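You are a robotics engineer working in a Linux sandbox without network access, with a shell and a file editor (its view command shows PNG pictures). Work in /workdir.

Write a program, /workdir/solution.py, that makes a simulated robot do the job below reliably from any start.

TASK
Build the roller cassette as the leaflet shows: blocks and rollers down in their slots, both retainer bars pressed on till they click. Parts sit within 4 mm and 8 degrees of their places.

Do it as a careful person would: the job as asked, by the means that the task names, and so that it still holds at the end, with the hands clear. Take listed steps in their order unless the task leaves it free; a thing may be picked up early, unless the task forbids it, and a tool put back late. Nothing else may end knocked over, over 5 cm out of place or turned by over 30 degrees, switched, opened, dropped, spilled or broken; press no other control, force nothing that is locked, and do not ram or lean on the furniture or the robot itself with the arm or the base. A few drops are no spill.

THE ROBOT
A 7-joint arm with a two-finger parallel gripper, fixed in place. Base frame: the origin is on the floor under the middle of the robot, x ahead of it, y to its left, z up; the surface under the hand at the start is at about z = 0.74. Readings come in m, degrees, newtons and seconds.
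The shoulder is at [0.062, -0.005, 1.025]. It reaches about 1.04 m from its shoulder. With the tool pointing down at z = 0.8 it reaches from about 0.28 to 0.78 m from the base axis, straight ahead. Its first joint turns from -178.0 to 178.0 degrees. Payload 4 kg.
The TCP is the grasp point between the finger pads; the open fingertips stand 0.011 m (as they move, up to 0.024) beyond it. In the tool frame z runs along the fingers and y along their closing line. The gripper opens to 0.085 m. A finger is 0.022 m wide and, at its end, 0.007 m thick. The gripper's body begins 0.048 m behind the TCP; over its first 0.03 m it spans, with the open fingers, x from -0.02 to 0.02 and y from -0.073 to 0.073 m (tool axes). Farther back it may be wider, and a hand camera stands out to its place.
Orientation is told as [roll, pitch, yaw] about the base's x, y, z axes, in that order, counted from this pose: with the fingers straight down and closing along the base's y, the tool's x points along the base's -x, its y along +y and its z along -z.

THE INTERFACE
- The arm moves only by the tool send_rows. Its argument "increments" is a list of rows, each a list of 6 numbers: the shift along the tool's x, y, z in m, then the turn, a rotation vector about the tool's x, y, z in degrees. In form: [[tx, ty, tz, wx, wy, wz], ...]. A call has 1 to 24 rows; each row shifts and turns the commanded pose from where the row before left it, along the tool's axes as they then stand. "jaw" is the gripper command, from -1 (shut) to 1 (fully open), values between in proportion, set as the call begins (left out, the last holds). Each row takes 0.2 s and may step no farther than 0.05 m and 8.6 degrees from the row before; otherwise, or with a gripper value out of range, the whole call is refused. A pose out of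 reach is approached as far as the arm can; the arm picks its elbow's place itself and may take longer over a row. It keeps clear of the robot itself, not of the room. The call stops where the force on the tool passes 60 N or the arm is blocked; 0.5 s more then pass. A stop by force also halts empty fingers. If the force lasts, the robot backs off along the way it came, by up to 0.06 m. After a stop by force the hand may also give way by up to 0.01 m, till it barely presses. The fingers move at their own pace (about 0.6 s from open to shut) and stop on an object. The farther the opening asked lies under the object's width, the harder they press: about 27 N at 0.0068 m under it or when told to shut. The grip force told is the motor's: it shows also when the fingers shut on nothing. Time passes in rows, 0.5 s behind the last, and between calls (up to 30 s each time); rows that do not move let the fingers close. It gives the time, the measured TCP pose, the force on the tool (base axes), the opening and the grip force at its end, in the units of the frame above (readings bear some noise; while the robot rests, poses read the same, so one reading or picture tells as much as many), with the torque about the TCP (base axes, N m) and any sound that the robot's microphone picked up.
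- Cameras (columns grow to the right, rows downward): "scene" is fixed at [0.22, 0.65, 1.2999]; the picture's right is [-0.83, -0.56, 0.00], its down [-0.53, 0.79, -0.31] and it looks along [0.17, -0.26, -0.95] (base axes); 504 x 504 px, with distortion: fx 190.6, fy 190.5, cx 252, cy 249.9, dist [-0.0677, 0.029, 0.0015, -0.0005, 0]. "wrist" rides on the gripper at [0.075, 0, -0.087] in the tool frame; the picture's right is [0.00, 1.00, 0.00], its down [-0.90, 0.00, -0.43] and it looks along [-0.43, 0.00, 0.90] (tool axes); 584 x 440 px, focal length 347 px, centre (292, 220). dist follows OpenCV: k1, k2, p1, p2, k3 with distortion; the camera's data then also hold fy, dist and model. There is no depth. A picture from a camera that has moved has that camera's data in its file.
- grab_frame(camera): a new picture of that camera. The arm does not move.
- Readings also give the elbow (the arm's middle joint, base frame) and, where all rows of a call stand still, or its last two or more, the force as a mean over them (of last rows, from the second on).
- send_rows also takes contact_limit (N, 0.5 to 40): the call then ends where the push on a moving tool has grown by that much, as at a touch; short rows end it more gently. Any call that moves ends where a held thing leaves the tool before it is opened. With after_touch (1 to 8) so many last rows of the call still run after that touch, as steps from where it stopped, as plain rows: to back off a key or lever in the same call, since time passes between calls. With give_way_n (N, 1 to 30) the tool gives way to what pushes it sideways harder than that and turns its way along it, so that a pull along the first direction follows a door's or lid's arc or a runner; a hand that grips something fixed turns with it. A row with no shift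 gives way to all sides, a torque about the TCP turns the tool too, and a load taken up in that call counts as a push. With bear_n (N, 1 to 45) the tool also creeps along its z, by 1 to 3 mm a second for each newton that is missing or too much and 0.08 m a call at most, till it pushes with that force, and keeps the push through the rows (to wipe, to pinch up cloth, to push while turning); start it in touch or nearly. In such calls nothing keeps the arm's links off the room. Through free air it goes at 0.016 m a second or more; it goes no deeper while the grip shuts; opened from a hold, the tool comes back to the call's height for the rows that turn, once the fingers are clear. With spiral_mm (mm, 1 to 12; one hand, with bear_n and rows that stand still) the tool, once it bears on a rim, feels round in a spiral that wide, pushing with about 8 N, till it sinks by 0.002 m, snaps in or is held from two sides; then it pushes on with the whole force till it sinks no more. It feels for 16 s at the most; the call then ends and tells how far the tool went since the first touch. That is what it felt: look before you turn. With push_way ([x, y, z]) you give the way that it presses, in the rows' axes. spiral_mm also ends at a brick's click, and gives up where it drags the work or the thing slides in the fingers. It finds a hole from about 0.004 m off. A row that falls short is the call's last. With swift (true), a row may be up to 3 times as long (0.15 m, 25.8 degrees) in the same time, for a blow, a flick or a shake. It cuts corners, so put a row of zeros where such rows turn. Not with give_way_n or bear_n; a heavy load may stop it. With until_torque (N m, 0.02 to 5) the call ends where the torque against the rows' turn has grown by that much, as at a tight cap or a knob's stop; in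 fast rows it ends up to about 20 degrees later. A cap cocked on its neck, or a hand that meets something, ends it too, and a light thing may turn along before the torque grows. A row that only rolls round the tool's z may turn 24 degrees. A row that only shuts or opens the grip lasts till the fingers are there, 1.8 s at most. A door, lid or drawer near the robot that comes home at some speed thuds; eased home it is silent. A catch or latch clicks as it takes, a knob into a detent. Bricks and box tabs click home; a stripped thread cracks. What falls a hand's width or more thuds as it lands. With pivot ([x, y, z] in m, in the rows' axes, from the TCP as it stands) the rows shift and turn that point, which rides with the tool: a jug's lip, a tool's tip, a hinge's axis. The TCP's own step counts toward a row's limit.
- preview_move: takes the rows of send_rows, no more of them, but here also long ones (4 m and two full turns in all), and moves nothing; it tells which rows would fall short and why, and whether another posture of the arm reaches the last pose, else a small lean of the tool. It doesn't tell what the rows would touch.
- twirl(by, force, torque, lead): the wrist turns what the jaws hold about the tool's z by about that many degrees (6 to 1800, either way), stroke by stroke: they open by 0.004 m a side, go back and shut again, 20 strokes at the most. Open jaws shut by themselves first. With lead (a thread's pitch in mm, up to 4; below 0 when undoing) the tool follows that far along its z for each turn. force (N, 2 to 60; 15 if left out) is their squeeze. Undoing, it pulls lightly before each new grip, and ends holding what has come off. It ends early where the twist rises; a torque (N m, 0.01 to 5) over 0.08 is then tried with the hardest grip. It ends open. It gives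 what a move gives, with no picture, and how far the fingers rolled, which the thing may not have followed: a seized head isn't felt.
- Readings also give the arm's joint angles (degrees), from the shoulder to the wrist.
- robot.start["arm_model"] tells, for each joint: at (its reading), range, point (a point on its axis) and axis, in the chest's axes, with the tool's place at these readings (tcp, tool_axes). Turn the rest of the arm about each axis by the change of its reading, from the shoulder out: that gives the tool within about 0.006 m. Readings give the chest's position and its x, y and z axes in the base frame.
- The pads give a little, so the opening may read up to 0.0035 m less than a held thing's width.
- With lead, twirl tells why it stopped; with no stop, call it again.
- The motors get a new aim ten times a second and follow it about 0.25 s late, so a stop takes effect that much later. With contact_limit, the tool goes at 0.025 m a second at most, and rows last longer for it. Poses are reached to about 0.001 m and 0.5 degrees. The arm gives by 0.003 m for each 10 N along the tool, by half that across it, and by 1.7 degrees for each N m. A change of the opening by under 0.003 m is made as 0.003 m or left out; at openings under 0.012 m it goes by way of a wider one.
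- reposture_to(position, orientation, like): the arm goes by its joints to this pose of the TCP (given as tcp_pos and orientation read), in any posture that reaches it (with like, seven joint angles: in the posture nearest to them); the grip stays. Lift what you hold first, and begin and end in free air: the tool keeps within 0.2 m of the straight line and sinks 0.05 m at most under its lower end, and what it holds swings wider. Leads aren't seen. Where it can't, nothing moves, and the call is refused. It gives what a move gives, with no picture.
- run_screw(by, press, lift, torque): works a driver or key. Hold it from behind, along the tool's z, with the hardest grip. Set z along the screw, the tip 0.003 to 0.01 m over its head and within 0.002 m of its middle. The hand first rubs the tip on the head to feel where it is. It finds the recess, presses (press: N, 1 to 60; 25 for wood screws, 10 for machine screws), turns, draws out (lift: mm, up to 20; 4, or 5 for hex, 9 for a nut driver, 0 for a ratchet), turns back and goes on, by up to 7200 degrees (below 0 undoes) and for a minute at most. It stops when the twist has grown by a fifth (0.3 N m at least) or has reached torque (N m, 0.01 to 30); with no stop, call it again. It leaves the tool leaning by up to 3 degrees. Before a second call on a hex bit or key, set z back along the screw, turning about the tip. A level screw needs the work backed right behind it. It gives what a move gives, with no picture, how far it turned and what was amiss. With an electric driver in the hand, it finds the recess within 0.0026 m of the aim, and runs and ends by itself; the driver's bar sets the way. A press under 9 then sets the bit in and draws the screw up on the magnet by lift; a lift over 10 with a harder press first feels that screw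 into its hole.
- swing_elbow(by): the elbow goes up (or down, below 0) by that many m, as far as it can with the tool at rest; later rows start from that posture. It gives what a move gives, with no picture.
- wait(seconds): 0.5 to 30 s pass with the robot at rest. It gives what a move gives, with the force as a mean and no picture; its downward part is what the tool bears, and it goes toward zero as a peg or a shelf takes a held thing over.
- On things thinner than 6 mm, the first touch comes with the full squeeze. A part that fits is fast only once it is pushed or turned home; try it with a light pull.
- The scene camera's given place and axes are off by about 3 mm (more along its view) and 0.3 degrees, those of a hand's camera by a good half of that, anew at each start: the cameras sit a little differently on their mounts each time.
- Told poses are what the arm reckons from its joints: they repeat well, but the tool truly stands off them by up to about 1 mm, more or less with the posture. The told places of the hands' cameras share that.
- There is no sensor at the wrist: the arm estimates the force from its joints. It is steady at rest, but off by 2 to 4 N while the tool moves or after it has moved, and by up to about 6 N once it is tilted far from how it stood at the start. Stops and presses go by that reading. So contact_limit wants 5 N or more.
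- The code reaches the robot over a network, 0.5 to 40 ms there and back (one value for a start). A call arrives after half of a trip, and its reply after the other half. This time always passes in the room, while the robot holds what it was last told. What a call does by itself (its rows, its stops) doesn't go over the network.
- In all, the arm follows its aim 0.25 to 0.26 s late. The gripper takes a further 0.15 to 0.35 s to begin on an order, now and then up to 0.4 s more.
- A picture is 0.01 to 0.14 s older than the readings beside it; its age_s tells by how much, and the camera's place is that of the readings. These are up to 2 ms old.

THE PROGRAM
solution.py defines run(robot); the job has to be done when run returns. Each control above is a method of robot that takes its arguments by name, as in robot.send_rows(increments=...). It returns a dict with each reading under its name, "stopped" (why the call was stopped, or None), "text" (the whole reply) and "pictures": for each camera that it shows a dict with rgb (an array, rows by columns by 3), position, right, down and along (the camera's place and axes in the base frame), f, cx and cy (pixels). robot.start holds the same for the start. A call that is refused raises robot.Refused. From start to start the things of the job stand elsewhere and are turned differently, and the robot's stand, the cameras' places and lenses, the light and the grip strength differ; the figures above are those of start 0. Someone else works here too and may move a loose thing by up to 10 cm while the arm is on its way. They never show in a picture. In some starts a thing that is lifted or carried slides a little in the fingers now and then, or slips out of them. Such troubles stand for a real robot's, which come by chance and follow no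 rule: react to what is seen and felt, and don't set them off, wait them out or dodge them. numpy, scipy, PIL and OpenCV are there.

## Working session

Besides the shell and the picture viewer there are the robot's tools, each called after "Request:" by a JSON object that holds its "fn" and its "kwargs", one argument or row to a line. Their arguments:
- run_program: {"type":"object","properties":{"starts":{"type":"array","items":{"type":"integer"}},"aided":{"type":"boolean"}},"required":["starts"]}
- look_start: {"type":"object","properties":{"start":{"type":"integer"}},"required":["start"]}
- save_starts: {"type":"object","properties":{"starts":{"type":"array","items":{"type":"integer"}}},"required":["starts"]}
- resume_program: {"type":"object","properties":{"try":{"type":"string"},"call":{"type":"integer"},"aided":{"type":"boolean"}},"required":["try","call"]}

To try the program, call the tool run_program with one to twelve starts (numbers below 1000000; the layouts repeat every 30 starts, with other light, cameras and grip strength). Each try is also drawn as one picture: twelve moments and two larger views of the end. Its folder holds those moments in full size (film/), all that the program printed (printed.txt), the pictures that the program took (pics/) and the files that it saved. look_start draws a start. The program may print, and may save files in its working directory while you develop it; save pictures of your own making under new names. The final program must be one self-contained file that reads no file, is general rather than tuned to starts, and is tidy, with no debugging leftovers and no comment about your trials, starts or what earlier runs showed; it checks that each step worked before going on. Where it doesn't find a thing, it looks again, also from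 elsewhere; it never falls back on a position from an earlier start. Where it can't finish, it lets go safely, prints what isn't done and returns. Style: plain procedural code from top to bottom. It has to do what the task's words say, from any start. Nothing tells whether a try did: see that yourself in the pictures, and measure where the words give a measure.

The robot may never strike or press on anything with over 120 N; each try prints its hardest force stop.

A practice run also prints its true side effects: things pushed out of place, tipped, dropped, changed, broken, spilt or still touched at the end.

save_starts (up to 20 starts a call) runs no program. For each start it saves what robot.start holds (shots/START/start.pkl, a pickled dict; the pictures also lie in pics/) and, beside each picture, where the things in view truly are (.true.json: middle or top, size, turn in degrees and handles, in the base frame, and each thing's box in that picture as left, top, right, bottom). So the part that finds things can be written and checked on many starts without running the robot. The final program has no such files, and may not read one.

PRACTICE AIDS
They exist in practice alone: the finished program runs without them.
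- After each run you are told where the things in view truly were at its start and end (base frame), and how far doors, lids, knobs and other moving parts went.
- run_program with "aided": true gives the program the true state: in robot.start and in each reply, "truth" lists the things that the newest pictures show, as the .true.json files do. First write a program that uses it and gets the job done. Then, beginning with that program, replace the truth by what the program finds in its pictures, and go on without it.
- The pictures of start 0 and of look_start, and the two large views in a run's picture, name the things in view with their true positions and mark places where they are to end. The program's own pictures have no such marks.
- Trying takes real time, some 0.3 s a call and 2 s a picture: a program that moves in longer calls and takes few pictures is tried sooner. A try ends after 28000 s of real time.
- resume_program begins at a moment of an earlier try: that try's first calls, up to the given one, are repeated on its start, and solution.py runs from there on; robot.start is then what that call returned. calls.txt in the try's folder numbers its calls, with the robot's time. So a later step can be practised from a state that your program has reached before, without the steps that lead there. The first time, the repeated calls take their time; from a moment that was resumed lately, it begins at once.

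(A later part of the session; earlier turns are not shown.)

```bash
cd /workdir && ls && wc -l src/*.py dbg.py && cat build.sh && cat src/a_geometry.py src/b_vision.py
```

```text
build.sh
dbg.py
dev.py
f1.py
f2.py
f3.py
f4.py
f5.py
geo.py
lib0.py
m.py
m2.py
m3.py
pics
runs
shots
solution.py
src
src_v1
st.py
start0
t0.py
t1.py
t10.py
t11.py
t12.py
t2.py
t3.py
t4.py
t5.py
t6.py
t7.py
t8.py
t9.py
t_cal.py
t_scene.py
tmp
tools_m.py
  227 src/a_geometry.py
  236 src/b_vision.py
  194 src/b_vision2.py
  205 src/c_motion.py
  244 src/d_know.py
  221 src/e_plan.py
  226 src/f_handle.py
   93 dbg.py
 1646 total
#!/bin/sh
cd /workdir; if [ "$1" = final ]; then cat src/*.py > solution.py; else cat src/*.py dbg.py > solution.py; fi; python -c "import solution"
"""Builds the roller cassette in the leaflet's order: low blocks, metal rollers, tall blocks,
rubber rollers, the adhesive roll and the two retainer bars.

Things are found by fitting edge models to the hand camera's pictures. Poses are 4 x 4 matrices
in metres, angles are degrees, and the shapes are given in millimetres. A block's x runs along
its notch, a bar's y along its length, and the x of a roller or the frame along the roller axis.
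"""
from contextlib import suppress
from functools import cache
from itertools import product
from types import SimpleNamespace

import cv2
import numpy as np
from scipy.fft import fft2, ifft2
from scipy.ndimage import gaussian_filter
from scipy.spatial import ConvexHull
from scipy.spatial.transform import Rotation

MM = 0.001
SIDES = (-1, 1)


# ---------------------------------------------------------------- poses

def pose(x=0.0, y=0.0, z=0.0, yaw=0.0, pitch=0.0, roll=0.0):
    T = np.eye(4)
    T[:3, :3] = Rotation.from_euler("xyz", [roll, pitch, yaw], degrees=True).as_matrix()
    T[:3, 3] = x, y, z
    return T


def screw(step):
    """The pose for a shift and a rotation vector in degrees."""
    T = pose(*step[:3])
    T[:3, :3] = Rotation.from_rotvec(step[3:], degrees=True).as_matrix()
    return T


def step_between(A, B):
    """The shift and rotation vector, in A's axes, that lead to B."""
    D = inverse(A) @ B
    return np.r_[D[:3, 3], Rotation.from_matrix(D[:3, :3]).as_rotvec(degrees=True)]


def inverse(T):
    return np.linalg.inv(T)


def apply(T, points):
    return np.asarray(points) @ T[:3, :3].T + T[:3, 3]


def norm(v):
    return np.linalg.norm(v, axis=-1)


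def unit(v):
    return np.asarray(v) / norm(v)


def angle_between(a, b):
    return np.degrees(np.arctan2(norm(np.cross(a, b)), np.dot(a, b)))


def wrap(angle):
    return (angle + 180) % 360 - 180


def heading(v):
    return np.degrees(np.arctan2(v[1], v[0]))


def turned(T, rotation, point):
    """The pose, turned about a point by a rotation vector in the base's axes."""
    return pose(*point) @ screw(np.r_[0, 0, 0, rotation]) @ pose(*-np.asarray(point)) @ T


def rotation_onto(a, b):
    """The rotation vector that turns one direction onto another."""
    return Rotation.align_vectors([b], [a])[0].as_rotvec(degrees=True)


def apart(A, B):
    """The distance between two poses, seen from above."""
    return norm(A[:2, 3] - B[:2, 3])


DOWN = pose(pitch=180)


# ---------------------------------------------------------------- shapes

def slab(x, y, z, top_x=None, top_y=None):
    """The corners of a box, whose top may be narrowed to a chamfer."""
    rings = ((x, y, z[0]), (top_x or x, top_y or y, z[1]))
    return MM * np.array([[sorted(xs)[i], sorted(ys)[j], height] for xs, ys, height in rings
                          for i, j in ((0, 0), (1, 0), (1, 1), (0, 1))])


def ring(x, radius, count):
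    angles = np.arange(count) * 2 * np.pi / count
    return np.c_[np.full(count, x), radius * np.cos(angles), radius * np.sin(angles)]


def faces_of(corners):
    return np.unique(ConvexHull(corners).equations.round(7), axis=0)


def outside_by(solids, points):
    """How far each point lies outside the nearest of some convex solids."""
    return np.min([(points @ f[:, :3].T + f[:, 3]).max(1) for f in solids], axis=0)


def build_model(slabs=(), rods=(), spacing=1.5, pins=(), most=1000):
    """A thing made of slabs and of rods along x (from, to, radius), with at most so many points on each edge."""
    spacing, rods = spacing * MM, np.array(rods) * MM
    hulls = list(slabs) + [np.r_[ring(a, r, 16), ring(b, r, 16)] for a, b, r in rods]
    solids = [faces_of(hull) for hull in hulls]
    points, tangents = [], []
    for corners, i in product(slabs, range(4)):
        for a, b in (corners[[i, (i + 1) % 4]], corners[[i + 4, (i + 1) % 4 + 4]], corners[[i, i + 4]]):
            count = min(int(norm(b - a) / spacing + 0.3), most)
            points += [a + (b - a) * (k + 0.5) / count for k in range(count)]
            tangents += [(b - a) / norm(b - a)] * count
    for a, b, radius in rods:
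        for x in (a, b):
            rim = ring(x, radius, int(2 * np.pi * radius / spacing))
            points += list(rim)
            tangents += list(np.cross([1, 0, 0], rim) / radius)
    points, tangents = np.array(points), np.array(tangents)
    # Seams where two solids meet flush, and buried edges, don't show.
    u = np.cross(tangents, [0.31, 0.57, 0.76])
    u /= norm(u)[:, None]
    v = np.cross(tangents, u)
    filled = sum(outside_by(solids, points + 0.1 * MM * (u * np.cos(a) + v * np.sin(a))) < 0
                 for a in np.arange(24) * np.pi / 12)
    shown = (abs(filled - 12) > 1) & (filled < 23)
    hulls += pins
    corners = np.concatenate(hulls)
    return SimpleNamespace(hulls=hulls, solids=[faces_of(hull) for hull in hulls], rods=rods, spacing=spacing,
                           points=points[shown], tangents=tangents[shown], low=corners.min(0), high=corners.max(0))


def frame_model():
    slabs = [slab((-110, 110), (-60, 60), (0, 9))]
    for s in SIDES:
        x = (80 * s, 90 * s)
        slabs.append(slab(x, (-12, 12), (9, 65.5)))
        for q in SIDES:
            slabs.append(slab(x, (12 * q, 30 * q), (9, 13.5)))
            for a, b, foot in ((30, 50, 9), (4.35, 12, 65.5)):
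                slabs.append(slab(x, (a * q, b * q), (foot, 83.5)))
                slabs.append(slab(x, (a * q, b * q), (83.5, 85.5), (81.8 * s, 88.2 * s),
                                  ((a + 1.8) * q, (b - 1.8) * q)))
    pins = [slab((82.5 * s, 87.5 * s), (37.5 * q, 42.5 * q), (85.5, 96)) for s, q in product(SIDES, SIDES)]
    return build_model(slabs, spacing=2, pins=pins)


def block_model(floor, height):
    slabs = []
    for x, half in (((-9.4, -5.25), 13), ((-5.25, 5.25), 8.65), ((5.25, 9.4), 13)):
        slabs.append(slab(x, (-half, half), (0, floor)))
        for q in SIDES:
            y = (4.3 * q, half * q)
            slabs.append(slab(x, y, (floor, height - 1.5)))
            slabs.append(slab(x, y, (height - 1.5, height), x, (5.8 * q, half * q)))
    return build_model(slabs, spacing=1.2)


def roller_model(half, radius, collar):
    return build_model(rods=[(-half, half, radius), (-97.3, 97.3, 3.8),
                             (collar - 3.2, collar, 6.3), (-collar, 3.2 - collar, 6.3)])


def bar_model():
    base, rib = slab((-8, 8), (-49.8, 49.8), (0, 11)), slab((-7.4, 7.4), (-24.6, 24.6), (11, 18))
    return build_model([base, rib], spacing=1.2, most=16)


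def cradle_model():
    slabs = [slab((-97, 97), (-132.5, 132.5), (0, 6))]
    ends = [-132.5] + [y + 4.5 * s for y in CRADLE_SEATS for s in SIDES] + [132.5]
    for s in SIDES:
        slabs.append(slab((83 * s, 91 * s), (-132.5, 132.5), (6, 26)))
        slabs += [slab((83 * s, 91 * s), ends[k:k + 2], (26, 32)) for k in range(0, len(ends), 2)]
    return build_model(slabs, spacing=3)


def leaflet_model():
    card = apply(pose(z=2 * MM, roll=60), slab((-213, 213), (0, 305), (-2, 0)))
    return build_model([card], spacing=6)


CRADLE_SEATS = (-108.5, -58.5, -8.5, 41.5, 101.5)
MODELS = {
    "frame": frame_model(),
    "cradle": cradle_model(),
    "leaflet": leaflet_model(),
    "low block": block_model(6.3, 14.2),
    "tall block": block_model(16.6, 26.3),
    "metal roller": roller_model(55, 11.85, 73.8),
    "rubber roller": roller_model(55, 11.85, 73.8),
    "adhesive roll": roller_model(52.3, 21.85, 78.5),
    "retainer bar": bar_model(),
}


def thing(kind, T):
    return SimpleNamespace(kind=kind, model=MODELS[kind], pose=T, seen_from=np.inf, first_eye=None, sure=True)


def fingertip(gap):
    """How far the fingertips stand beyond the TCP; they swing on an arc."""
    return np.sqrt(0.0575 ** 2 - (gap / 2 - 0.0057) ** 2) - 0.033


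def finger_slabs(gap):
    """The pads, knuckles and links of both fingers, in the tool's axes."""
    y, tip = gap / 2 / MM, fingertip(gap) / MM
    slabs = []
    for s in SIDES:
        slabs.append(slab((-11, 11), (y * s, (y + 7) * s), (tip - 38, tip)))
        slabs.append(slab((-14, 14), ((y + 3) * s, (y + 32) * s), (tip - 52, tip - 5),
                          (-8, 8), ((y + 5) * s, (y + 10) * s)))
        slabs.append(slab((-20, 20), (8 * s, 68 * s), (-75, tip - 42), (-20, 20), ((y + 3) * s, (y + 31) * s)))
    return slabs


# ---------------------------------------------------------------- pictures

def camera_pose(picture):
    T = pose(*picture["position"])
    T[:3, :3] = Rotation.from_matrix(np.c_[picture["right"], picture["down"], picture["along"]]).as_matrix()
    return T


def make_view(picture, camera, tool=None, gap=None):
    """A picture without distortion, with its place, its edge field and the part that the fingers leave free."""
    f, cx, cy = picture["f"], picture["cx"] - 0.5, picture["cy"] - 0.5
    image = picture["rgb"].astype(np.float32)
    if "dist" in picture:
        lens = np.array([[f, 0, cx], [0, picture["fy"], cy], [0, 0, 1]])
        image = cv2.undistort(image, lens, np.array(picture["dist"], float), None,
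                              np.array([[f, 0, cx], [0, f, cy], [0, 0, 1]]))
    image = cv2.GaussianBlur(image, (0, 0), 0.7)
    view = SimpleNamespace(image=image, camera=camera, tool=tool, f=f, centre=np.array([cx, cy]),
                           field=edge_field(image), inside=np.zeros(image.shape[:2], np.uint8))
    view.inside[4:-4, 4:-4] = 1
    fingers = np.zeros_like(view.inside)
    for corners in [] if tool is None else finger_slabs(gap):
        outline = project(view, apply(tool, corners)).round().astype(np.int32)
        cv2.fillConvexPoly(fingers, cv2.convexHull(outline), 1)
    view.free = view.inside * (1 - cv2.dilate(fingers, np.ones((5, 5), np.uint8)))
    return view


def edge_field(image):
    """Per pixel, the edge's normal at twice its angle; clear edges have length 1, grain nearly 0."""
    gradient = cv2.Sobel(image, cv2.CV_32F, 1, 0) + 1j * cv2.Sobel(image, cv2.CV_32F, 0, 1)
    power = (abs(gradient) ** 2).sum(2)
    field = (gradient ** 2).sum(2) / (power + 6 * np.median(power) + 40)
    return np.dstack([field.real, field.imag]).astype(np.float32)


def project(view, points):
    local = apply(inverse(view.camera), points)
    return view.centre + view.f * local[..., :2] / np.maximum(local[..., 2:], 1e-3)


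def onto_level(view, pixels, z):
    """Where the rays through some pixels meet the level z."""
    flat = (np.asarray(pixels, float) - view.centre) / view.f
    rays = np.concatenate([flat, np.ones_like(flat[..., :1])], -1) @ view.camera[:3, :3].T
    return view.camera[:3, 3] + rays * (z - view.camera[2, 3]) / np.minimum(rays[..., 2:], -1e-3)


def sample(image, pixels, how=cv2.INTER_LINEAR):
    """The image at a table of pixel positions; zero beyond its border."""
    return cv2.remap(image, pixels.astype(np.float32), None, how)


def unmasked(mask, pixels):
    return sample(mask, pixels[None], cv2.INTER_NEAREST)[0] > 0


def hidden_by(model, points, eye):
    hidden = np.zeros(len(points), bool)
    for faces in model.solids:
        here = points @ faces[:, :3].T + faces[:, 3] + 0.05 * MM
        slope = faces[:, :3] @ eye + faces[:, 3] + 0.05 * MM - here
        crossing = -here / np.where(abs(slope) < 1e-12, 1e-12, slope)
        hidden |= np.where(slope < 0, crossing, 0).max(1).clip(0) < np.where(slope > 0, crossing, 1).min(1).clip(None, 1)
    return hidden


def visible_edges(view, model, T, others=(), held=False):
    """The model's edge points that the view shows, with their pixels, normals and weights."""
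    eye = apply(inverse(T), view.camera[:3, 3])
    points, tangents = [model.points], [model.tangents]
    for a, b, radius in model.rods:
        x = np.arange(a + model.spacing / 2, b, model.spacing)
        for s in SIDES:
            angle = np.arctan2(eye[2], eye[1]) + s * np.arccos(min(1, radius / norm(eye[1:])))
            points.append(np.c_[x, np.tile(radius * np.array([np.cos(angle), np.sin(angle)]), (len(x), 1))])
            tangents.append(np.tile([1.0, 0, 0], (len(x), 1)))
    points, tangents = np.concatenate(points), np.concatenate(tangents)
    world = apply(T, points)
    pixels = project(view, world)
    shown = unmasked(view.inside if held else view.free, pixels) & ~hidden_by(model, points, eye)
    for other in others:
        back = inverse(other.pose)
        shown[shown] = ~hidden_by(other.model, apply(back, world[shown]), apply(back, view.camera[:3, 3]))
    points, pixels = points[shown], pixels[shown]
    along = project(view, apply(T, points + 0.01 * model.spacing * tangents[shown])) - pixels
    length = norm(along) + 1e-9
    return SimpleNamespace(points=points, pixels=pixels, normals=along[:, ::-1] * [-1, 1] / length[:, None],
                           weights=np.minimum(100 * length / 3, 1))


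def agreement(field, edges, shifts):
    """For each shift in pixels, how well the picture's edges lie along the model's (up to 1)."""
    if edges.weights.sum() < 5:
        return np.zeros(len(shifts))
    nx, ny = edges.normals.T
    wanted = np.c_[nx * nx - ny * ny, 2 * nx * ny] * edges.weights[:, None] / edges.weights.sum()
    return (sample(field, edges.pixels[None] + np.asarray(shifts)[:, None]) * wanted).sum((1, 2))


def score(view, model, T, others=(), held=False):
    return agreement(view.field, visible_edges(view, model, T, others, held), [[0, 0]])[0]


def nearest_edges(image, pixels, normals, span):
    """How far along its normal the picture's edge lies from each pixel, and how strong it is."""
    steps = np.arange(-span - 1.5, span + 1.6, 0.5)
    line = pixels[:, None] + steps[None, :, None] * normals[:, None]
    sideways = (normals[:, ::-1] * [-1, 1])[:, None]
    profile = sum(sample(image, line + k * sideways, cv2.INTER_CUBIC) for k in (-1, 0, 1)) / 3
    slope = norm(profile[:, 2:] - profile[:, :-2])
    before, here, after, steps = slope[:, :-2], slope[:, 1:-1], slope[:, 2:], steps[2:-2]
    merit = ((here >= before) & (here > after)) * np.sqrt(here) * np.exp(-0.5 * (steps / (0.6 * span)) ** 2)
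    best = np.arange(len(pixels)), merit.argmax(1)
    bend = np.minimum(before[best] - 2 * here[best] + after[best], -1e-6)
    return steps[best[1]] + 0.25 * (before[best] - after[best]) / bend, here[best] * (merit[best] > 0)


def edge_marks(view, model, T, others, held, span):
    """The model's edge points in a view, with how far off the picture's edge lies and how far that is trusted."""
    marks = visible_edges(view, model, T, others, held)
    marks.view, marks.offsets, marks.trust = view, np.zeros(len(marks.points)), np.zeros(len(marks.points))
    if len(marks.points) >= 10:
        marks.offsets, strength = nearest_edges(view.image, marks.pixels, marks.normals, span)
        marks.trust = marks.weights * np.clip((strength - 2) / 10, 0, 1) ** 2
    return marks


def misses(marked, T):
    return np.concatenate([((project(m.view, apply(T, m.points)) - m.pixels) * m.normals).sum(1) - m.offsets
                           for m in marked])


def fit(views, model, start, freedom, others=(), held=False, spans=(4, 3, 2, 1.5, 1.5)):
    """Draws a pose onto the edges in some views.

    freedom tells how far it may be expected to lie from start: mm along, then degrees about its own axes.
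    """
    scale = np.array(freedom, float) * [MM, MM, MM, 1, 1, 1]
    x = np.zeros(6)
    for span in spans:
        marked = [edge_marks(view, model, start @ screw(x * scale), others, held, span) for view in views]
        trust = np.concatenate([marks.trust for marks in marked])
        for _ in range(2):
            r = misses(marked, start @ screw(x * scale))
            J = np.stack([(misses(marked, start @ screw((x + 1e-3 * e) * scale)) - r) / 1e-3 for e in np.eye(6)], 1)
            w = trust / (1 + (r / (0.3 * span)) ** 2)
            x = x - np.linalg.solve(J.T @ (J * w[:, None]) + np.eye(6), J.T @ (w * r) + x)
    return start @ screw(x * scale)


def calibrate(view, gap):
    """The camera's true place on the tool, from the edges of the wide open finger pads."""
    y = gap / 2 / MM
    lines = [((11, 6.6, -24), (11, 6.6, -13), 8), ((11, 1.53, -24), (11, 1.53, 7.5), 20),
             ((11, 2.1, -24.85), (11, 6, -24.85), 6), ((11, 2.1, 9.1), (11, 6, 9.1), 6),
             ((-10.9, 0, -8), (-10.9, 0, 6), 12), ((11, 6.6, 4), (11, 6.6, 8), 5)]
    points, tangents = [], []
    for (a, b, count), s in product(lines, SIDES):
        a, b = (np.add(end, [0, y, 0]) * [1, s, 1] * MM for end in (a, b))
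        points += list(np.linspace(a, b, count))
        tangents += [(b - a) / norm(b - a)] * count
    pads = SimpleNamespace(points=np.array(points), tangents=np.array(tangents), solids=[], rods=[], spacing=2 * MM)
    tries = [fit([view], pads, view.tool @ pose(x, 0, z), (2, 2, 2, 0.15, 0.15, 0.15), held=True,
                 spans=(8, 6, 4, 3, 2, 1.5, 1.5)) for x, z in product((-2 * MM, 0, 2 * MM), repeat=2)]
    seen = max(tries, key=lambda T: score(view, pads, T, held=True))
    return inverse(seen) @ view.camera, score(view, pads, seen, held=True)


# ---------------------------------------------------------------- finding the large things

def level_field(views, z, x, y):
    """The edges of some views as they would lie on the level z, over a grid."""
    total, count = 0, 0
    for view in views:
        pixels = project(view, np.dstack([x, y, np.full_like(x, z)]))
        free = sample(view.free, pixels, cv2.INTER_NEAREST)
        field = sample(view.field, pixels)
        normal = np.sqrt(field[..., 0] + 1j * field[..., 1])
        by_y, by_x = np.gradient(pixels, axis=(0, 1))
        on_level = sum(axis * (normal.real * g[..., 0] + normal.imag * g[..., 1])
                       for axis, g in ((1, by_x), (1j, by_y)))
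        total = total + free * (on_level * abs(normal) / (abs(on_level) + 1e-9)) ** 2
        count = count + free
    return gaussian_filter(total / np.maximum(count, 1), 1.3).astype(np.complex64)


def rectangle(x, y, z):
    corners = [(x[0], y[0]), (x[1], y[0]), (x[1], y[1]), (x[0], y[1])]
    return [(corners[i], corners[(i + 1) % 4], z) for i in range(4)]


def roller_lines(kind, z):
    (_, half, thick), (_, end, thin) = MODELS[kind].rods[:2] / MM
    shafts = [((half * s, thin * q), (end * s, thin * q), z) for s, q in product(SIDES, SIDES)]
    return rectangle((-half, half), (-thick, thick), z) + shafts


# The level lines (from, to, height) by which each large thing is sought.
SIGNATURES = {
    "frame": rectangle((-110, 110), (-60, 60), 9) + [
        line for s, q in product(SIDES, SIDES) for y, z in (((30, 50), 84), ((4, 12), 84), ((12, 30), 13))
        for line in 2 * rectangle((80 * s, 90 * s), (y[0] * q, y[1] * q), z)],
    "cradle": [((x, -132), (x, 132), 31) for x in (-91, -83, 83, 91)] + [
        line for y, r in zip(CRADLE_SEATS, (12, 12, 12, 12, 23)) for line in 2 * rectangle((-55, 55), (y - r, y + r), 31)],
    "leaflet": [((-213, y / 2), (213, y / 2), round(2 + 0.866 * y)) for y in (0, 0, 9, 92, 176, 259, 305)] + [
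        ((x, y / 2 - 10), (x, y / 2 + 10), round(2 + 0.866 * y)) for x in (-213, -68, 68, 213) for y in (9, 92, 176, 259)],
}


def seek_large(views, lines, table, middle, within, yaws, count=6):
    """The likeliest poses of a pattern of lines on the table, within some distance of a point."""
    cell, size = 3.5 * MM, 64 * int((within + 0.25) / 0.112 + 0.8)
    steps = (np.arange(2 * size) - size) * cell / 2
    x, y = np.meshgrid(middle[0] + steps, middle[1] + steps)
    spectra = {z: fft2(level_field(views, table + z * MM, x, y)[::2, ::2]) for z in {z for _, _, z in lines}}
    found = []
    allowed = np.hypot(x - middle[0], y - middle[1])[::2, ::2] < within
    for yaw in yaws:
        kernels = {z: np.zeros((size, size), np.complex64) for z in spectra}
        for a, b, z in lines:
            a, b = (complex(*end) * np.exp(1j * np.radians(yaw)) * MM / cell for end in (a, b))
            parts = int(abs(b - a) * 2) + 1
            spots = a + (b - a) * (np.arange(parts) + 0.5) / parts
            np.add.at(kernels[z], (spots.imag.round().astype(int), spots.real.round().astype(int)),
                      -(b - a) ** 2 / abs(b - a) / parts)
        votes = ifft2(sum(spectra[z] * fft2(kernels[z]).conj() for z in spectra)).real * allowed
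        row, column = np.unravel_index(votes.argmax(), votes.shape)
        found.append((votes.max(), pose(middle[0] + steps[2 * column], middle[1] + steps[2 * row], table, yaw)))
    best = []
    for _, T in sorted(found, key=lambda entry: -entry[0]):
        if all(apart(T, U) > 0.01 or abs(step_between(T, U)[5]) > 8 for U in best):
            best.append(T)
    return best[:count]
```

```bash
cd /workdir && cat src/b_vision2.py src/c_motion.py
```

```text
# ---------------------------------------------------------------- finding the loose parts

ON_TABLE = (10, 10, 0.5, 0.1, 0.1, 15)

# The ways a part can lie (pitch, roll), each with the turn after which it repeats.
RESTS = {
    "block": [(0, 0, 180), (0, 180, 180), (90, 0, 360), (0, 90, 360)],
    "bar": [(0, 0, 180), (0, 180, 180), (90, 0, 360)],
}
SHADES = {"low block": "pale", "tall block": "red", "retainer bar": "dark"}


def family(kind):
    return "block" if "block" in kind else "bar" if "bar" in kind else "roller"


def middle_of(part):
    return apply(part.pose, (part.model.low + part.model.high) / 2)


def corners_of(part):
    return apply(part.pose, list(product(*zip(part.model.low, part.model.high))))


def top_axis(T):
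    """The direction of the pose's own axis that points most nearly upward."""
    return max(np.r_[T[:3, :3].T, -T[:3, :3].T], key=lambda axis: axis[2])


def unrolled(T):
    """A roller's pose, rolled about its axis till its y is level."""
    return pose(*T[:3, 3], heading(T[:3, 0]), -np.degrees(np.arcsin(T[2, 0])))


def resting(model, pitch, roll):
    """The model's pose when it lies that way on a level, with its middle above the origin."""
    T = pose(pitch=pitch, roll=roll)
    corners = apply(T, list(product(*zip(model.low, model.high))))
    return pose(*-corners.mean(0)[:2], -corners[:, 2].min()) @ T


def upright_freedom(T, freedom):
    """A freedom told in level axes, in the axes of a part that lies on any of its sides."""
    upright = abs(T[2, :3]).argmax() == np.arange(3)
    return np.r_[np.where(upright, freedom[2], freedom[0]), np.where(upright, freedom[5], freedom[3])]


def silhouette(view, things):
    mask = np.zeros(view.free.shape, np.uint8)
    for item in things:
        for hull in item.model.hulls:
            corners = apply(item.pose, hull)
            if apply(inverse(view.camera), corners)[:, 2].min() > 0.005:
                outline = project(view, corners).clip(-9000, 9000).round().astype(np.int32)
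                cv2.fillConvexPoly(mask, cv2.convexHull(outline), 1)
    return cv2.dilate(mask, np.ones((5, 5), np.uint8))


def unexplained(view, known):
    """The view without the edges that the known things account for."""
    claimed = np.zeros(view.field.shape, np.float32)
    for item in known:
        edges = visible_edges(view, item.model, item.pose, [other for other in known if other is not item])
        reach = 0.6 * item.model.spacing * view.f / norm(view.camera[:3, 3] - item.pose[:3, 3])
        for pixel, (nx, ny) in zip(edges.pixels, edges.normals):
            a, b = ((pixel + s * reach * np.array([-ny, nx])).round().astype(int).tolist() for s in SIDES)
            cv2.line(claimed, a, b, (nx * nx - ny * ny, 2 * nx * ny), 4)
    kept = (claimed * view.field).sum(2) < 0.7 * norm(view.field)
    return SimpleNamespace(**{**vars(view), "field": view.field * kept[..., None]})


def blobs(view, table, known):
    """Patches that are paler, redder or darker than the ground round them, with their places and sizes."""
    bare = (view.free > 0) & (silhouette(view, known) == 0)
    if bare.mean() < 0.02:
        return []
    filled = np.where(bare[..., None], view.image, np.median(view.image[bare], axis=0))
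    small = cv2.resize(filled, None, fx=0.25, fy=0.25, interpolation=cv2.INTER_AREA).astype(np.uint8)
    window = 2 * int(0.011 * view.f / (view.camera[2, 3] - table)) + 1
    ground = cv2.resize(cv2.medianBlur(small, max(window, 5)), view.free.shape[::-1])
    red, green, _ = np.moveaxis((view.image + 8) / (ground + 8.0), 2, 0)
    reddish = (green < 0.62 * red) & (red > 0.7)
    found = []
    for shade, mask in (("pale", green > 1.17), ("red", reddish), ("dark", (red < 0.66) & ~reddish)):
        span = 2 * int(window / 5) + 1 if shade == "pale" else 3
        mask = cv2.morphologyEx((mask & bare).astype(np.uint8), cv2.MORPH_CLOSE, np.ones((span, span), np.uint8))
        for contour in cv2.findContours(mask, cv2.RETR_EXTERNAL, cv2.CHAIN_APPROX_SIMPLE)[0]:
            outline = onto_level(view, cv2.convexHull(contour)[:, 0], table + 0.013)[:, :2] / MM
            middle, sides, _ = cv2.minAreaRect(outline.astype(np.float32))
            found.append(SimpleNamespace(shade=shade, spot=np.array(middle) * MM, width=min(sides), length=max(sides)))
    return [blob for blob in found
            if 0.28 < norm(blob.spot) < 0.98 and norm(blob.spot - view.camera[:2, 3]) < view.camera[2, 3] - table]


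def blob_fits(blob, kind, slack=1.0):
    """Tells whether a patch has the shade and the size of this kind of part."""
    widths, lengths = ((10, 40), (80, 125)) if family(kind) == "bar" else ((12, 42), (18, 62))
    return (blob.shade == SHADES[kind] and widths[0] / slack < blob.width < widths[1] * slack
            and lengths[0] / slack < blob.length < lengths[1] * slack)


def evidence(view, part, others, held=False):
    """Counts the part's edges that the picture shows against those that it lacks."""
    edges = visible_edges(view, part.model, part.pose, others, held)
    return (agreement(view.field, edges, [[0, 0]])[0] - 0.3) * edges.weights.sum()


def match(view, kind, starts, within, freedom, others, held=False, count=4):
    """The part that best explains the picture, sought from some poses and up to some mm beside them."""
    model = MODELS[kind]
    per_mm = view.f * MM / norm(view.camera[:3, 3] - starts[0][:3, 3])
    soft = cv2.GaussianBlur(view.field, (0, 0), max(0.7, 0.4 * per_mm))
    steps = np.arange(-within, within + 0.1, max(0.8, 1 / per_mm)) * per_mm
    shifts, tries = np.array(list(product(steps, steps))), []
    for T in starts:
        edges = visible_edges(view, model, T, others if held else (), held)
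        votes = agreement(soft, edges, shifts)
        middle = middle_of(thing(kind, T))
        moved = onto_level(view, project(view, middle) + shifts[votes.argmax()], middle[2]) - middle
        tries.append((votes.max() * np.sqrt(edges.weights.sum()), pose(*moved) @ T))
    spans = [max(1.5, k * per_mm) for k in (1.5, 1.2, 0.8, 0.5, 0.5)]
    options = [thing(kind, fit([view], model, T, freedom, others, held, spans))
               for _, T in sorted(tries, key=lambda entry: -entry[0])[:count]]
    for option in options:
        option.quality = score(view, model, option.pose, others, held)
        option.evidence = evidence(view, option, others, held)
    return max(options, key=lambda option: option.quality if held else option.evidence)


def match_lying(view, part, yaws, others, within=8):
    """Seeks a part near where it is thought to lie, at these turns about the upright."""
    starts = [turned(part.pose, [0, 0, yaw], middle_of(part)) for yaw in yaws]
    return match(view, part.kind, starts, within, upright_freedom(part.pose, ON_TABLE), others)


def match_rest(view, kind, place, rest, others, within=8):
    """Seeks a block or bar that rests in a certain way near a place, at any turn."""
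    pitch, roll, period = rest
    part = thing(kind, pose(*place) @ resting(MODELS[kind], pitch, roll))
    return match_lying(view, part, range(0, period, 4 if family(kind) == "bar" else 10), others, within)


def standing_parts(view, table, known):
    """The blocks and bars that a view shows upright on the table, apart from the known things."""
    found = [match_rest(view, kind, (*blob.spot, table), RESTS[family(kind)][0], known)
             for blob, kind in product(blobs(view, table, known), SHADES) if blob_fits(blob, kind)]
    return [part for part in found if part.quality > 0.42]


def hints(view, kind, table, known):
    """What might be a part of this kind, lying anyhow; from one view its height is only a guess."""
    if family(kind) == "roller":
        found = []
        for z in (MODELS[kind].high[2], MODELS[kind].high[2] + 0.035):
            middle = onto_level(view, view.centre, table)
            for T in seek_large([view], roller_lines(kind, z / MM), table, middle, 0.33, np.arange(0, 180, 2), 3):
                found.append(match_lying(view, thing(kind, pose(z=z) @ T), (0, -2, 2), ()))
        return found
    masked = [item for item in known if item.kind != "frame"]
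    return [match_rest(view, kind, (*blob.spot, table), rest, (), 14)
            for blob, rest in product(blobs(view, table, masked), RESTS[family(kind)]) if blob_fits(blob, kind, 1.6)]


def triangulate(view, other, part, table, known):
    """Moves a part along one view's line of sight, and tilts it, till the other view agrees."""
    middle = middle_of(part)
    sight = (view.camera[:3, 3] - middle) / (view.camera[2, 3] - middle[2])
    across = unit(np.cross(sight, part.pose[:3, np.argmax(part.model.high - part.model.low)]))
    tilts = [0] if family(part.kind) == "block" else np.arange(-21, 22, 3)
    rises = np.arange(table - corners_of(part)[:, 2].min() - 0.002, table + 0.105 - middle[2], 0.002)
    soft = cv2.GaussianBlur(other.field, (0, 0), 1.5)
    tries = []
    for tilt, rise in product(tilts, rises):
        T = pose(*sight * rise) @ turned(part.pose, tilt * across, middle)
        edges = visible_edges(other, part.model, T)
        tries.append((agreement(soft, edges, [[0, 0]])[0] * np.sqrt(edges.weights.sum()), T))
    freedom = (5, 5, 5, 0.01 if family(part.kind) == "roller" else 8, 8, 8)
    return [thing(part.kind, fit([view, other], part.model, T, freedom, known, spans=(6, 5, 4, 3, 2, 1.5, 1.5)))
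            for _, T in sorted(tries, key=lambda entry: -entry[0])[:3]]


def fallen_parts(views, kind, table, known):
    """The parts of this kind that two views agree on, apart from the known things, the surest first."""
    views = [unexplained(view, known) for view in views]
    found = []
    for view, other in (views, views[::-1]):
        for hint in sorted(hints(view, kind, table, known), key=lambda hint: -hint.evidence)[:8]:
            found += triangulate(view, other, hint, table, known)
    for part in found:
        part.quality = min(score(view, part.model, part.pose, known) for view in views)
        part.evidence = sum(evidence(view, part, known) for view in views)
    return sorted((part for part in found if part.quality > 0.3), key=lambda part: -part.evidence)


# ---------------------------------------------------------------- moving

UPPER_ARM, FOREARM, WRIST = 0.4207, 0.3143, 0.3095
ARM_REACH = 0.729
CARRY_HEIGHT = 0.155


class Unfinished(Exception):
    """The job can't be carried on."""


class Dropped(Exception):
    """The part has left the fingers."""


def tool_pose(reading):
    roll, pitch, yaw = reading["orientation"]
    return pose(*reading["tcp_pos"], yaw, pitch, roll) @ DOWN


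def bearing(job, T):
    """The direction of a pose from the shoulder."""
    return heading(T[:3, 3] - job.shoulder)


def radius(job, T):
    return norm(T[:2, 3] - job.shoulder[:2])


def stretch(job, T):
    """The distance from shoulder to wrist that a tool pose asks for."""
    return norm(apply(T, [0, 0, -WRIST]) - job.shoulder)


def wrist_angles(job, T):
    """Roughly the last three joints' angles for a tool pose, with the elbow up; the first two without sign."""
    reach = apply(T, [0, 0, -WRIST]) - job.shoulder
    side, length = unit(np.cross([0, 0, 1], reach)), norm(reach)
    droop = np.arccos(min(1, (FOREARM ** 2 + length ** 2 - UPPER_ARM ** 2) / (2 * FOREARM * length)))
    forearm = Rotation.from_rotvec(droop * side).apply(reach)
    hinge = np.cross(forearm, T[:3, 2])
    return (angle_between(hinge, side), angle_between(forearm, T[:3, 2]),
            heading([-hinge @ T[:3, 1], hinge @ T[:3, 0]]))


def twist(job, T):
    return wrist_angles(job, T)[2]


def drawn_in(job, T, distance):
    """The pose, shifted toward the robot by some distance."""
    return pose(*(job.shoulder[:2] - T[:2, 3]) * max(distance, 0) / radius(job, T)) @ T


def within_reach(job, T):
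    while stretch(job, T) > ARM_REACH and radius(job, T) > 0.3:
        T = drawn_in(job, T, max(stretch(job, T) - ARM_REACH, MM))
    return T


def raised(job, T):
    """The pose, lifted to a height that clears the frame."""
    return within_reach(job, pose(z=max(0, job.table + CARRY_HEIGHT - T[2, 3])) @ T)


def leaned(job, T):
    """The pose, leaned toward the robot about the fingertips as far as is needed to reach it."""
    axis = unit(np.cross(T[:3, 3] - job.shoulder, [0, 0, 1]))
    for _ in range(100):
        if stretch(job, T) <= ARM_REACH:
            break
        T = turned(T, 0.2 * axis, apply(T, [0, 0, 0.02]))
    return T


def straightened(T):
    """The tool pose, set upright if it leans steeply."""
    steep = angle_between(T[:3, 2], [0, 0, -1]) > 32
    return turned(T, rotation_onto(T[:3, 2], [0, 0, -1]), T[:3, 3]) if steep else T


def station(job, direction, distance, height, facing):
    """A tool pose above the table, with the camera standing that far round from straight outward."""
    return pose(*job.shoulder[:2], job.table, direction) @ pose(distance, 0, height, facing) @ DOWN


def send(job, batch, **options):
    """Sends the tool through up to 24 poses, one to a row. Tells whether it got through."""
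    rows = [step_between(A, B).round(6).tolist() for A, B in zip([job.aim] + batch, batch)]
    job.reading = job.robot.send_rows(increments=rows, **options)
    job.tool = tool_pose(job.reading)
    job.clicked |= any(word in str(job.reading.get("heard")) for word in ("snap", "click"))
    miss = step_between(batch[-1], job.tool)
    if job.reading["stopped"] or norm(miss[:3]) > 0.02 or norm(miss[3:]) > 4:
        job.aim = job.tool
        return False
    # In free air the tool stands where it was sent, under load it gives way.
    loaded = norm(job.reading["contact_force"]) > 5
    job.aim = batch[-1] if loaded else batch[-1] @ screw(miss * [1, 1, 1, 0.4, 0.4, 0.4])
    return True


def follow(job, poses, **options):
    """Sends the tool through poses and watches over the grip. Tells whether it got through."""
    for first in range(0, len(poses), 24):
        arrived = send(job, poses[first:first + 24], **options)
        if job.held and not grip_fits(job, job.held.width):
            raise Dropped
        if not arrived:
            job.bumps += any(words in str(job.reading["stopped"]) for words in ("its limit", "blocked"))
            if job.bumps > 1:
                job.bumps = 0
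                raise Unfinished("the hand ran into something that was not seen")
            return False
    return True


def grip_fits(job, width):
    return -0.005 < job.reading["finger_gap"] - width < 0.003


def line(A, B, stride=0.03):
    step = step_between(A, B)
    count = int(max(norm(step[:3]) / stride, norm(step[3:]) / 7)) + 1
    return [A @ screw(step * (k + 1) / count) for k in range(count)]


def arc(job, A, B):
    """Poses round the robot from A to B, turning the way that the last joint allows."""
    joint = job.reading["joint angles"][6]
    turn = twist(job, B) - joint - wrap(twist(job, A) - joint)
    swing = wrap(bearing(job, B) - bearing(job, A))

    def swung(T, share):
        return turned(turned(T, [0, 0, turn * share], T[:3, 3]), [0, 0, swing * share], job.shoulder)

    rest = step_between(A, swung(B, -1))
    count = int(max((np.radians(abs(swing)) * 0.7 + norm(rest[:3])) / 0.04,
                    (abs(swing + turn) + norm(rest[3:])) / 7, abs(turn) / 8)) + 1
    return [swung(A @ screw(rest * (k + 1) / count), (k + 1) / count) for k in range(count)]


def move(job, T, stride=0.03, **options):
    return follow(job, line(job.aim, T, stride) + [T], **options)


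def lower(job, T, force, **options):
    """Moves in a straight line till it touches. Tells whether it got there untouched."""
    return follow(job, line(job.aim, T, 0.005), contact_limit=force, **options)


def settle(job, T):
    """Goes to a pose in free air and takes up what the joints lag behind."""
    for _ in range(4):
        if not move(job, T, 0.02):
            return False
        miss = step_between(job.tool, T)
        if norm(miss[:3]) < 0.4 * MM and norm(miss[3:]) < 0.35:
            break
    return True


def travel(job, T, **options):
    """Goes to a pose at a height that clears the frame, and keeps in from the leaflet on the way."""
    start, end = raised(job, job.aim), raised(job, T)
    middle = [start, end]
    if apart(start, end) > 0.06 or norm(step_between(start, end)[3:]) > 30:
        middle = [within_reach(job, straightened(drawn_in(job, U, radius(job, U) - 0.58))) for U in middle]
    path = line(job.aim, start) + line(start, middle[0]) + arc(job, *middle) + line(middle[1], end)
    path = [B for A, B in zip([job.aim] + path, path) if not np.allclose(A, B, atol=1e-4)]
    if follow(job, path + [end], **options) and lower(job, T, 12):
        return move(job, T)
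    move(job, raised(job, job.aim))
    return False


def jaw_for(gap):
    return float(np.clip(gap / 0.0428 - 1, -1, 1))


def set_jaw(job, gap):
    """Brings the fingers to an opening, or onto what lies between them."""
    follow(job, [job.aim], jaw=jaw_for(gap))


def look(job):
    picture = job.robot.grab_frame(camera="wrist")["pictures"]["wrist"]
    return make_view(picture, job.tool @ job.mount, job.tool, job.reading["finger_gap"])


def begin(robot):
    """Sets up what is kept through the job, and finds the hand camera's true place."""
    start, picture = robot.start, robot.start["pictures"]["wrist"]
    job = SimpleNamespace(robot=robot, reading=start, tool=tool_pose(start), aim=tool_pose(start), table=0.7385,
                          frame=None, cradle=None, leaflet=None, loose=[], placed=[], ground=[], last_seen={},
                          held=None, clicked=False, bumps=0)
    chest = np.eye(4)
    chest[:3, :3], chest[:3, 3] = np.transpose(start["chest axes"]), start["chest position"]
    joints = start["arm_model"]["point"]
    job.shoulder = apply(chest, [joints[0][0], joints[0][1], joints[1][2]])
    view = make_view(picture, camera_pose(picture), job.tool, start["finger_gap"])
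    job.mount, quality = calibrate(view, start["finger_gap"])
    return job
```

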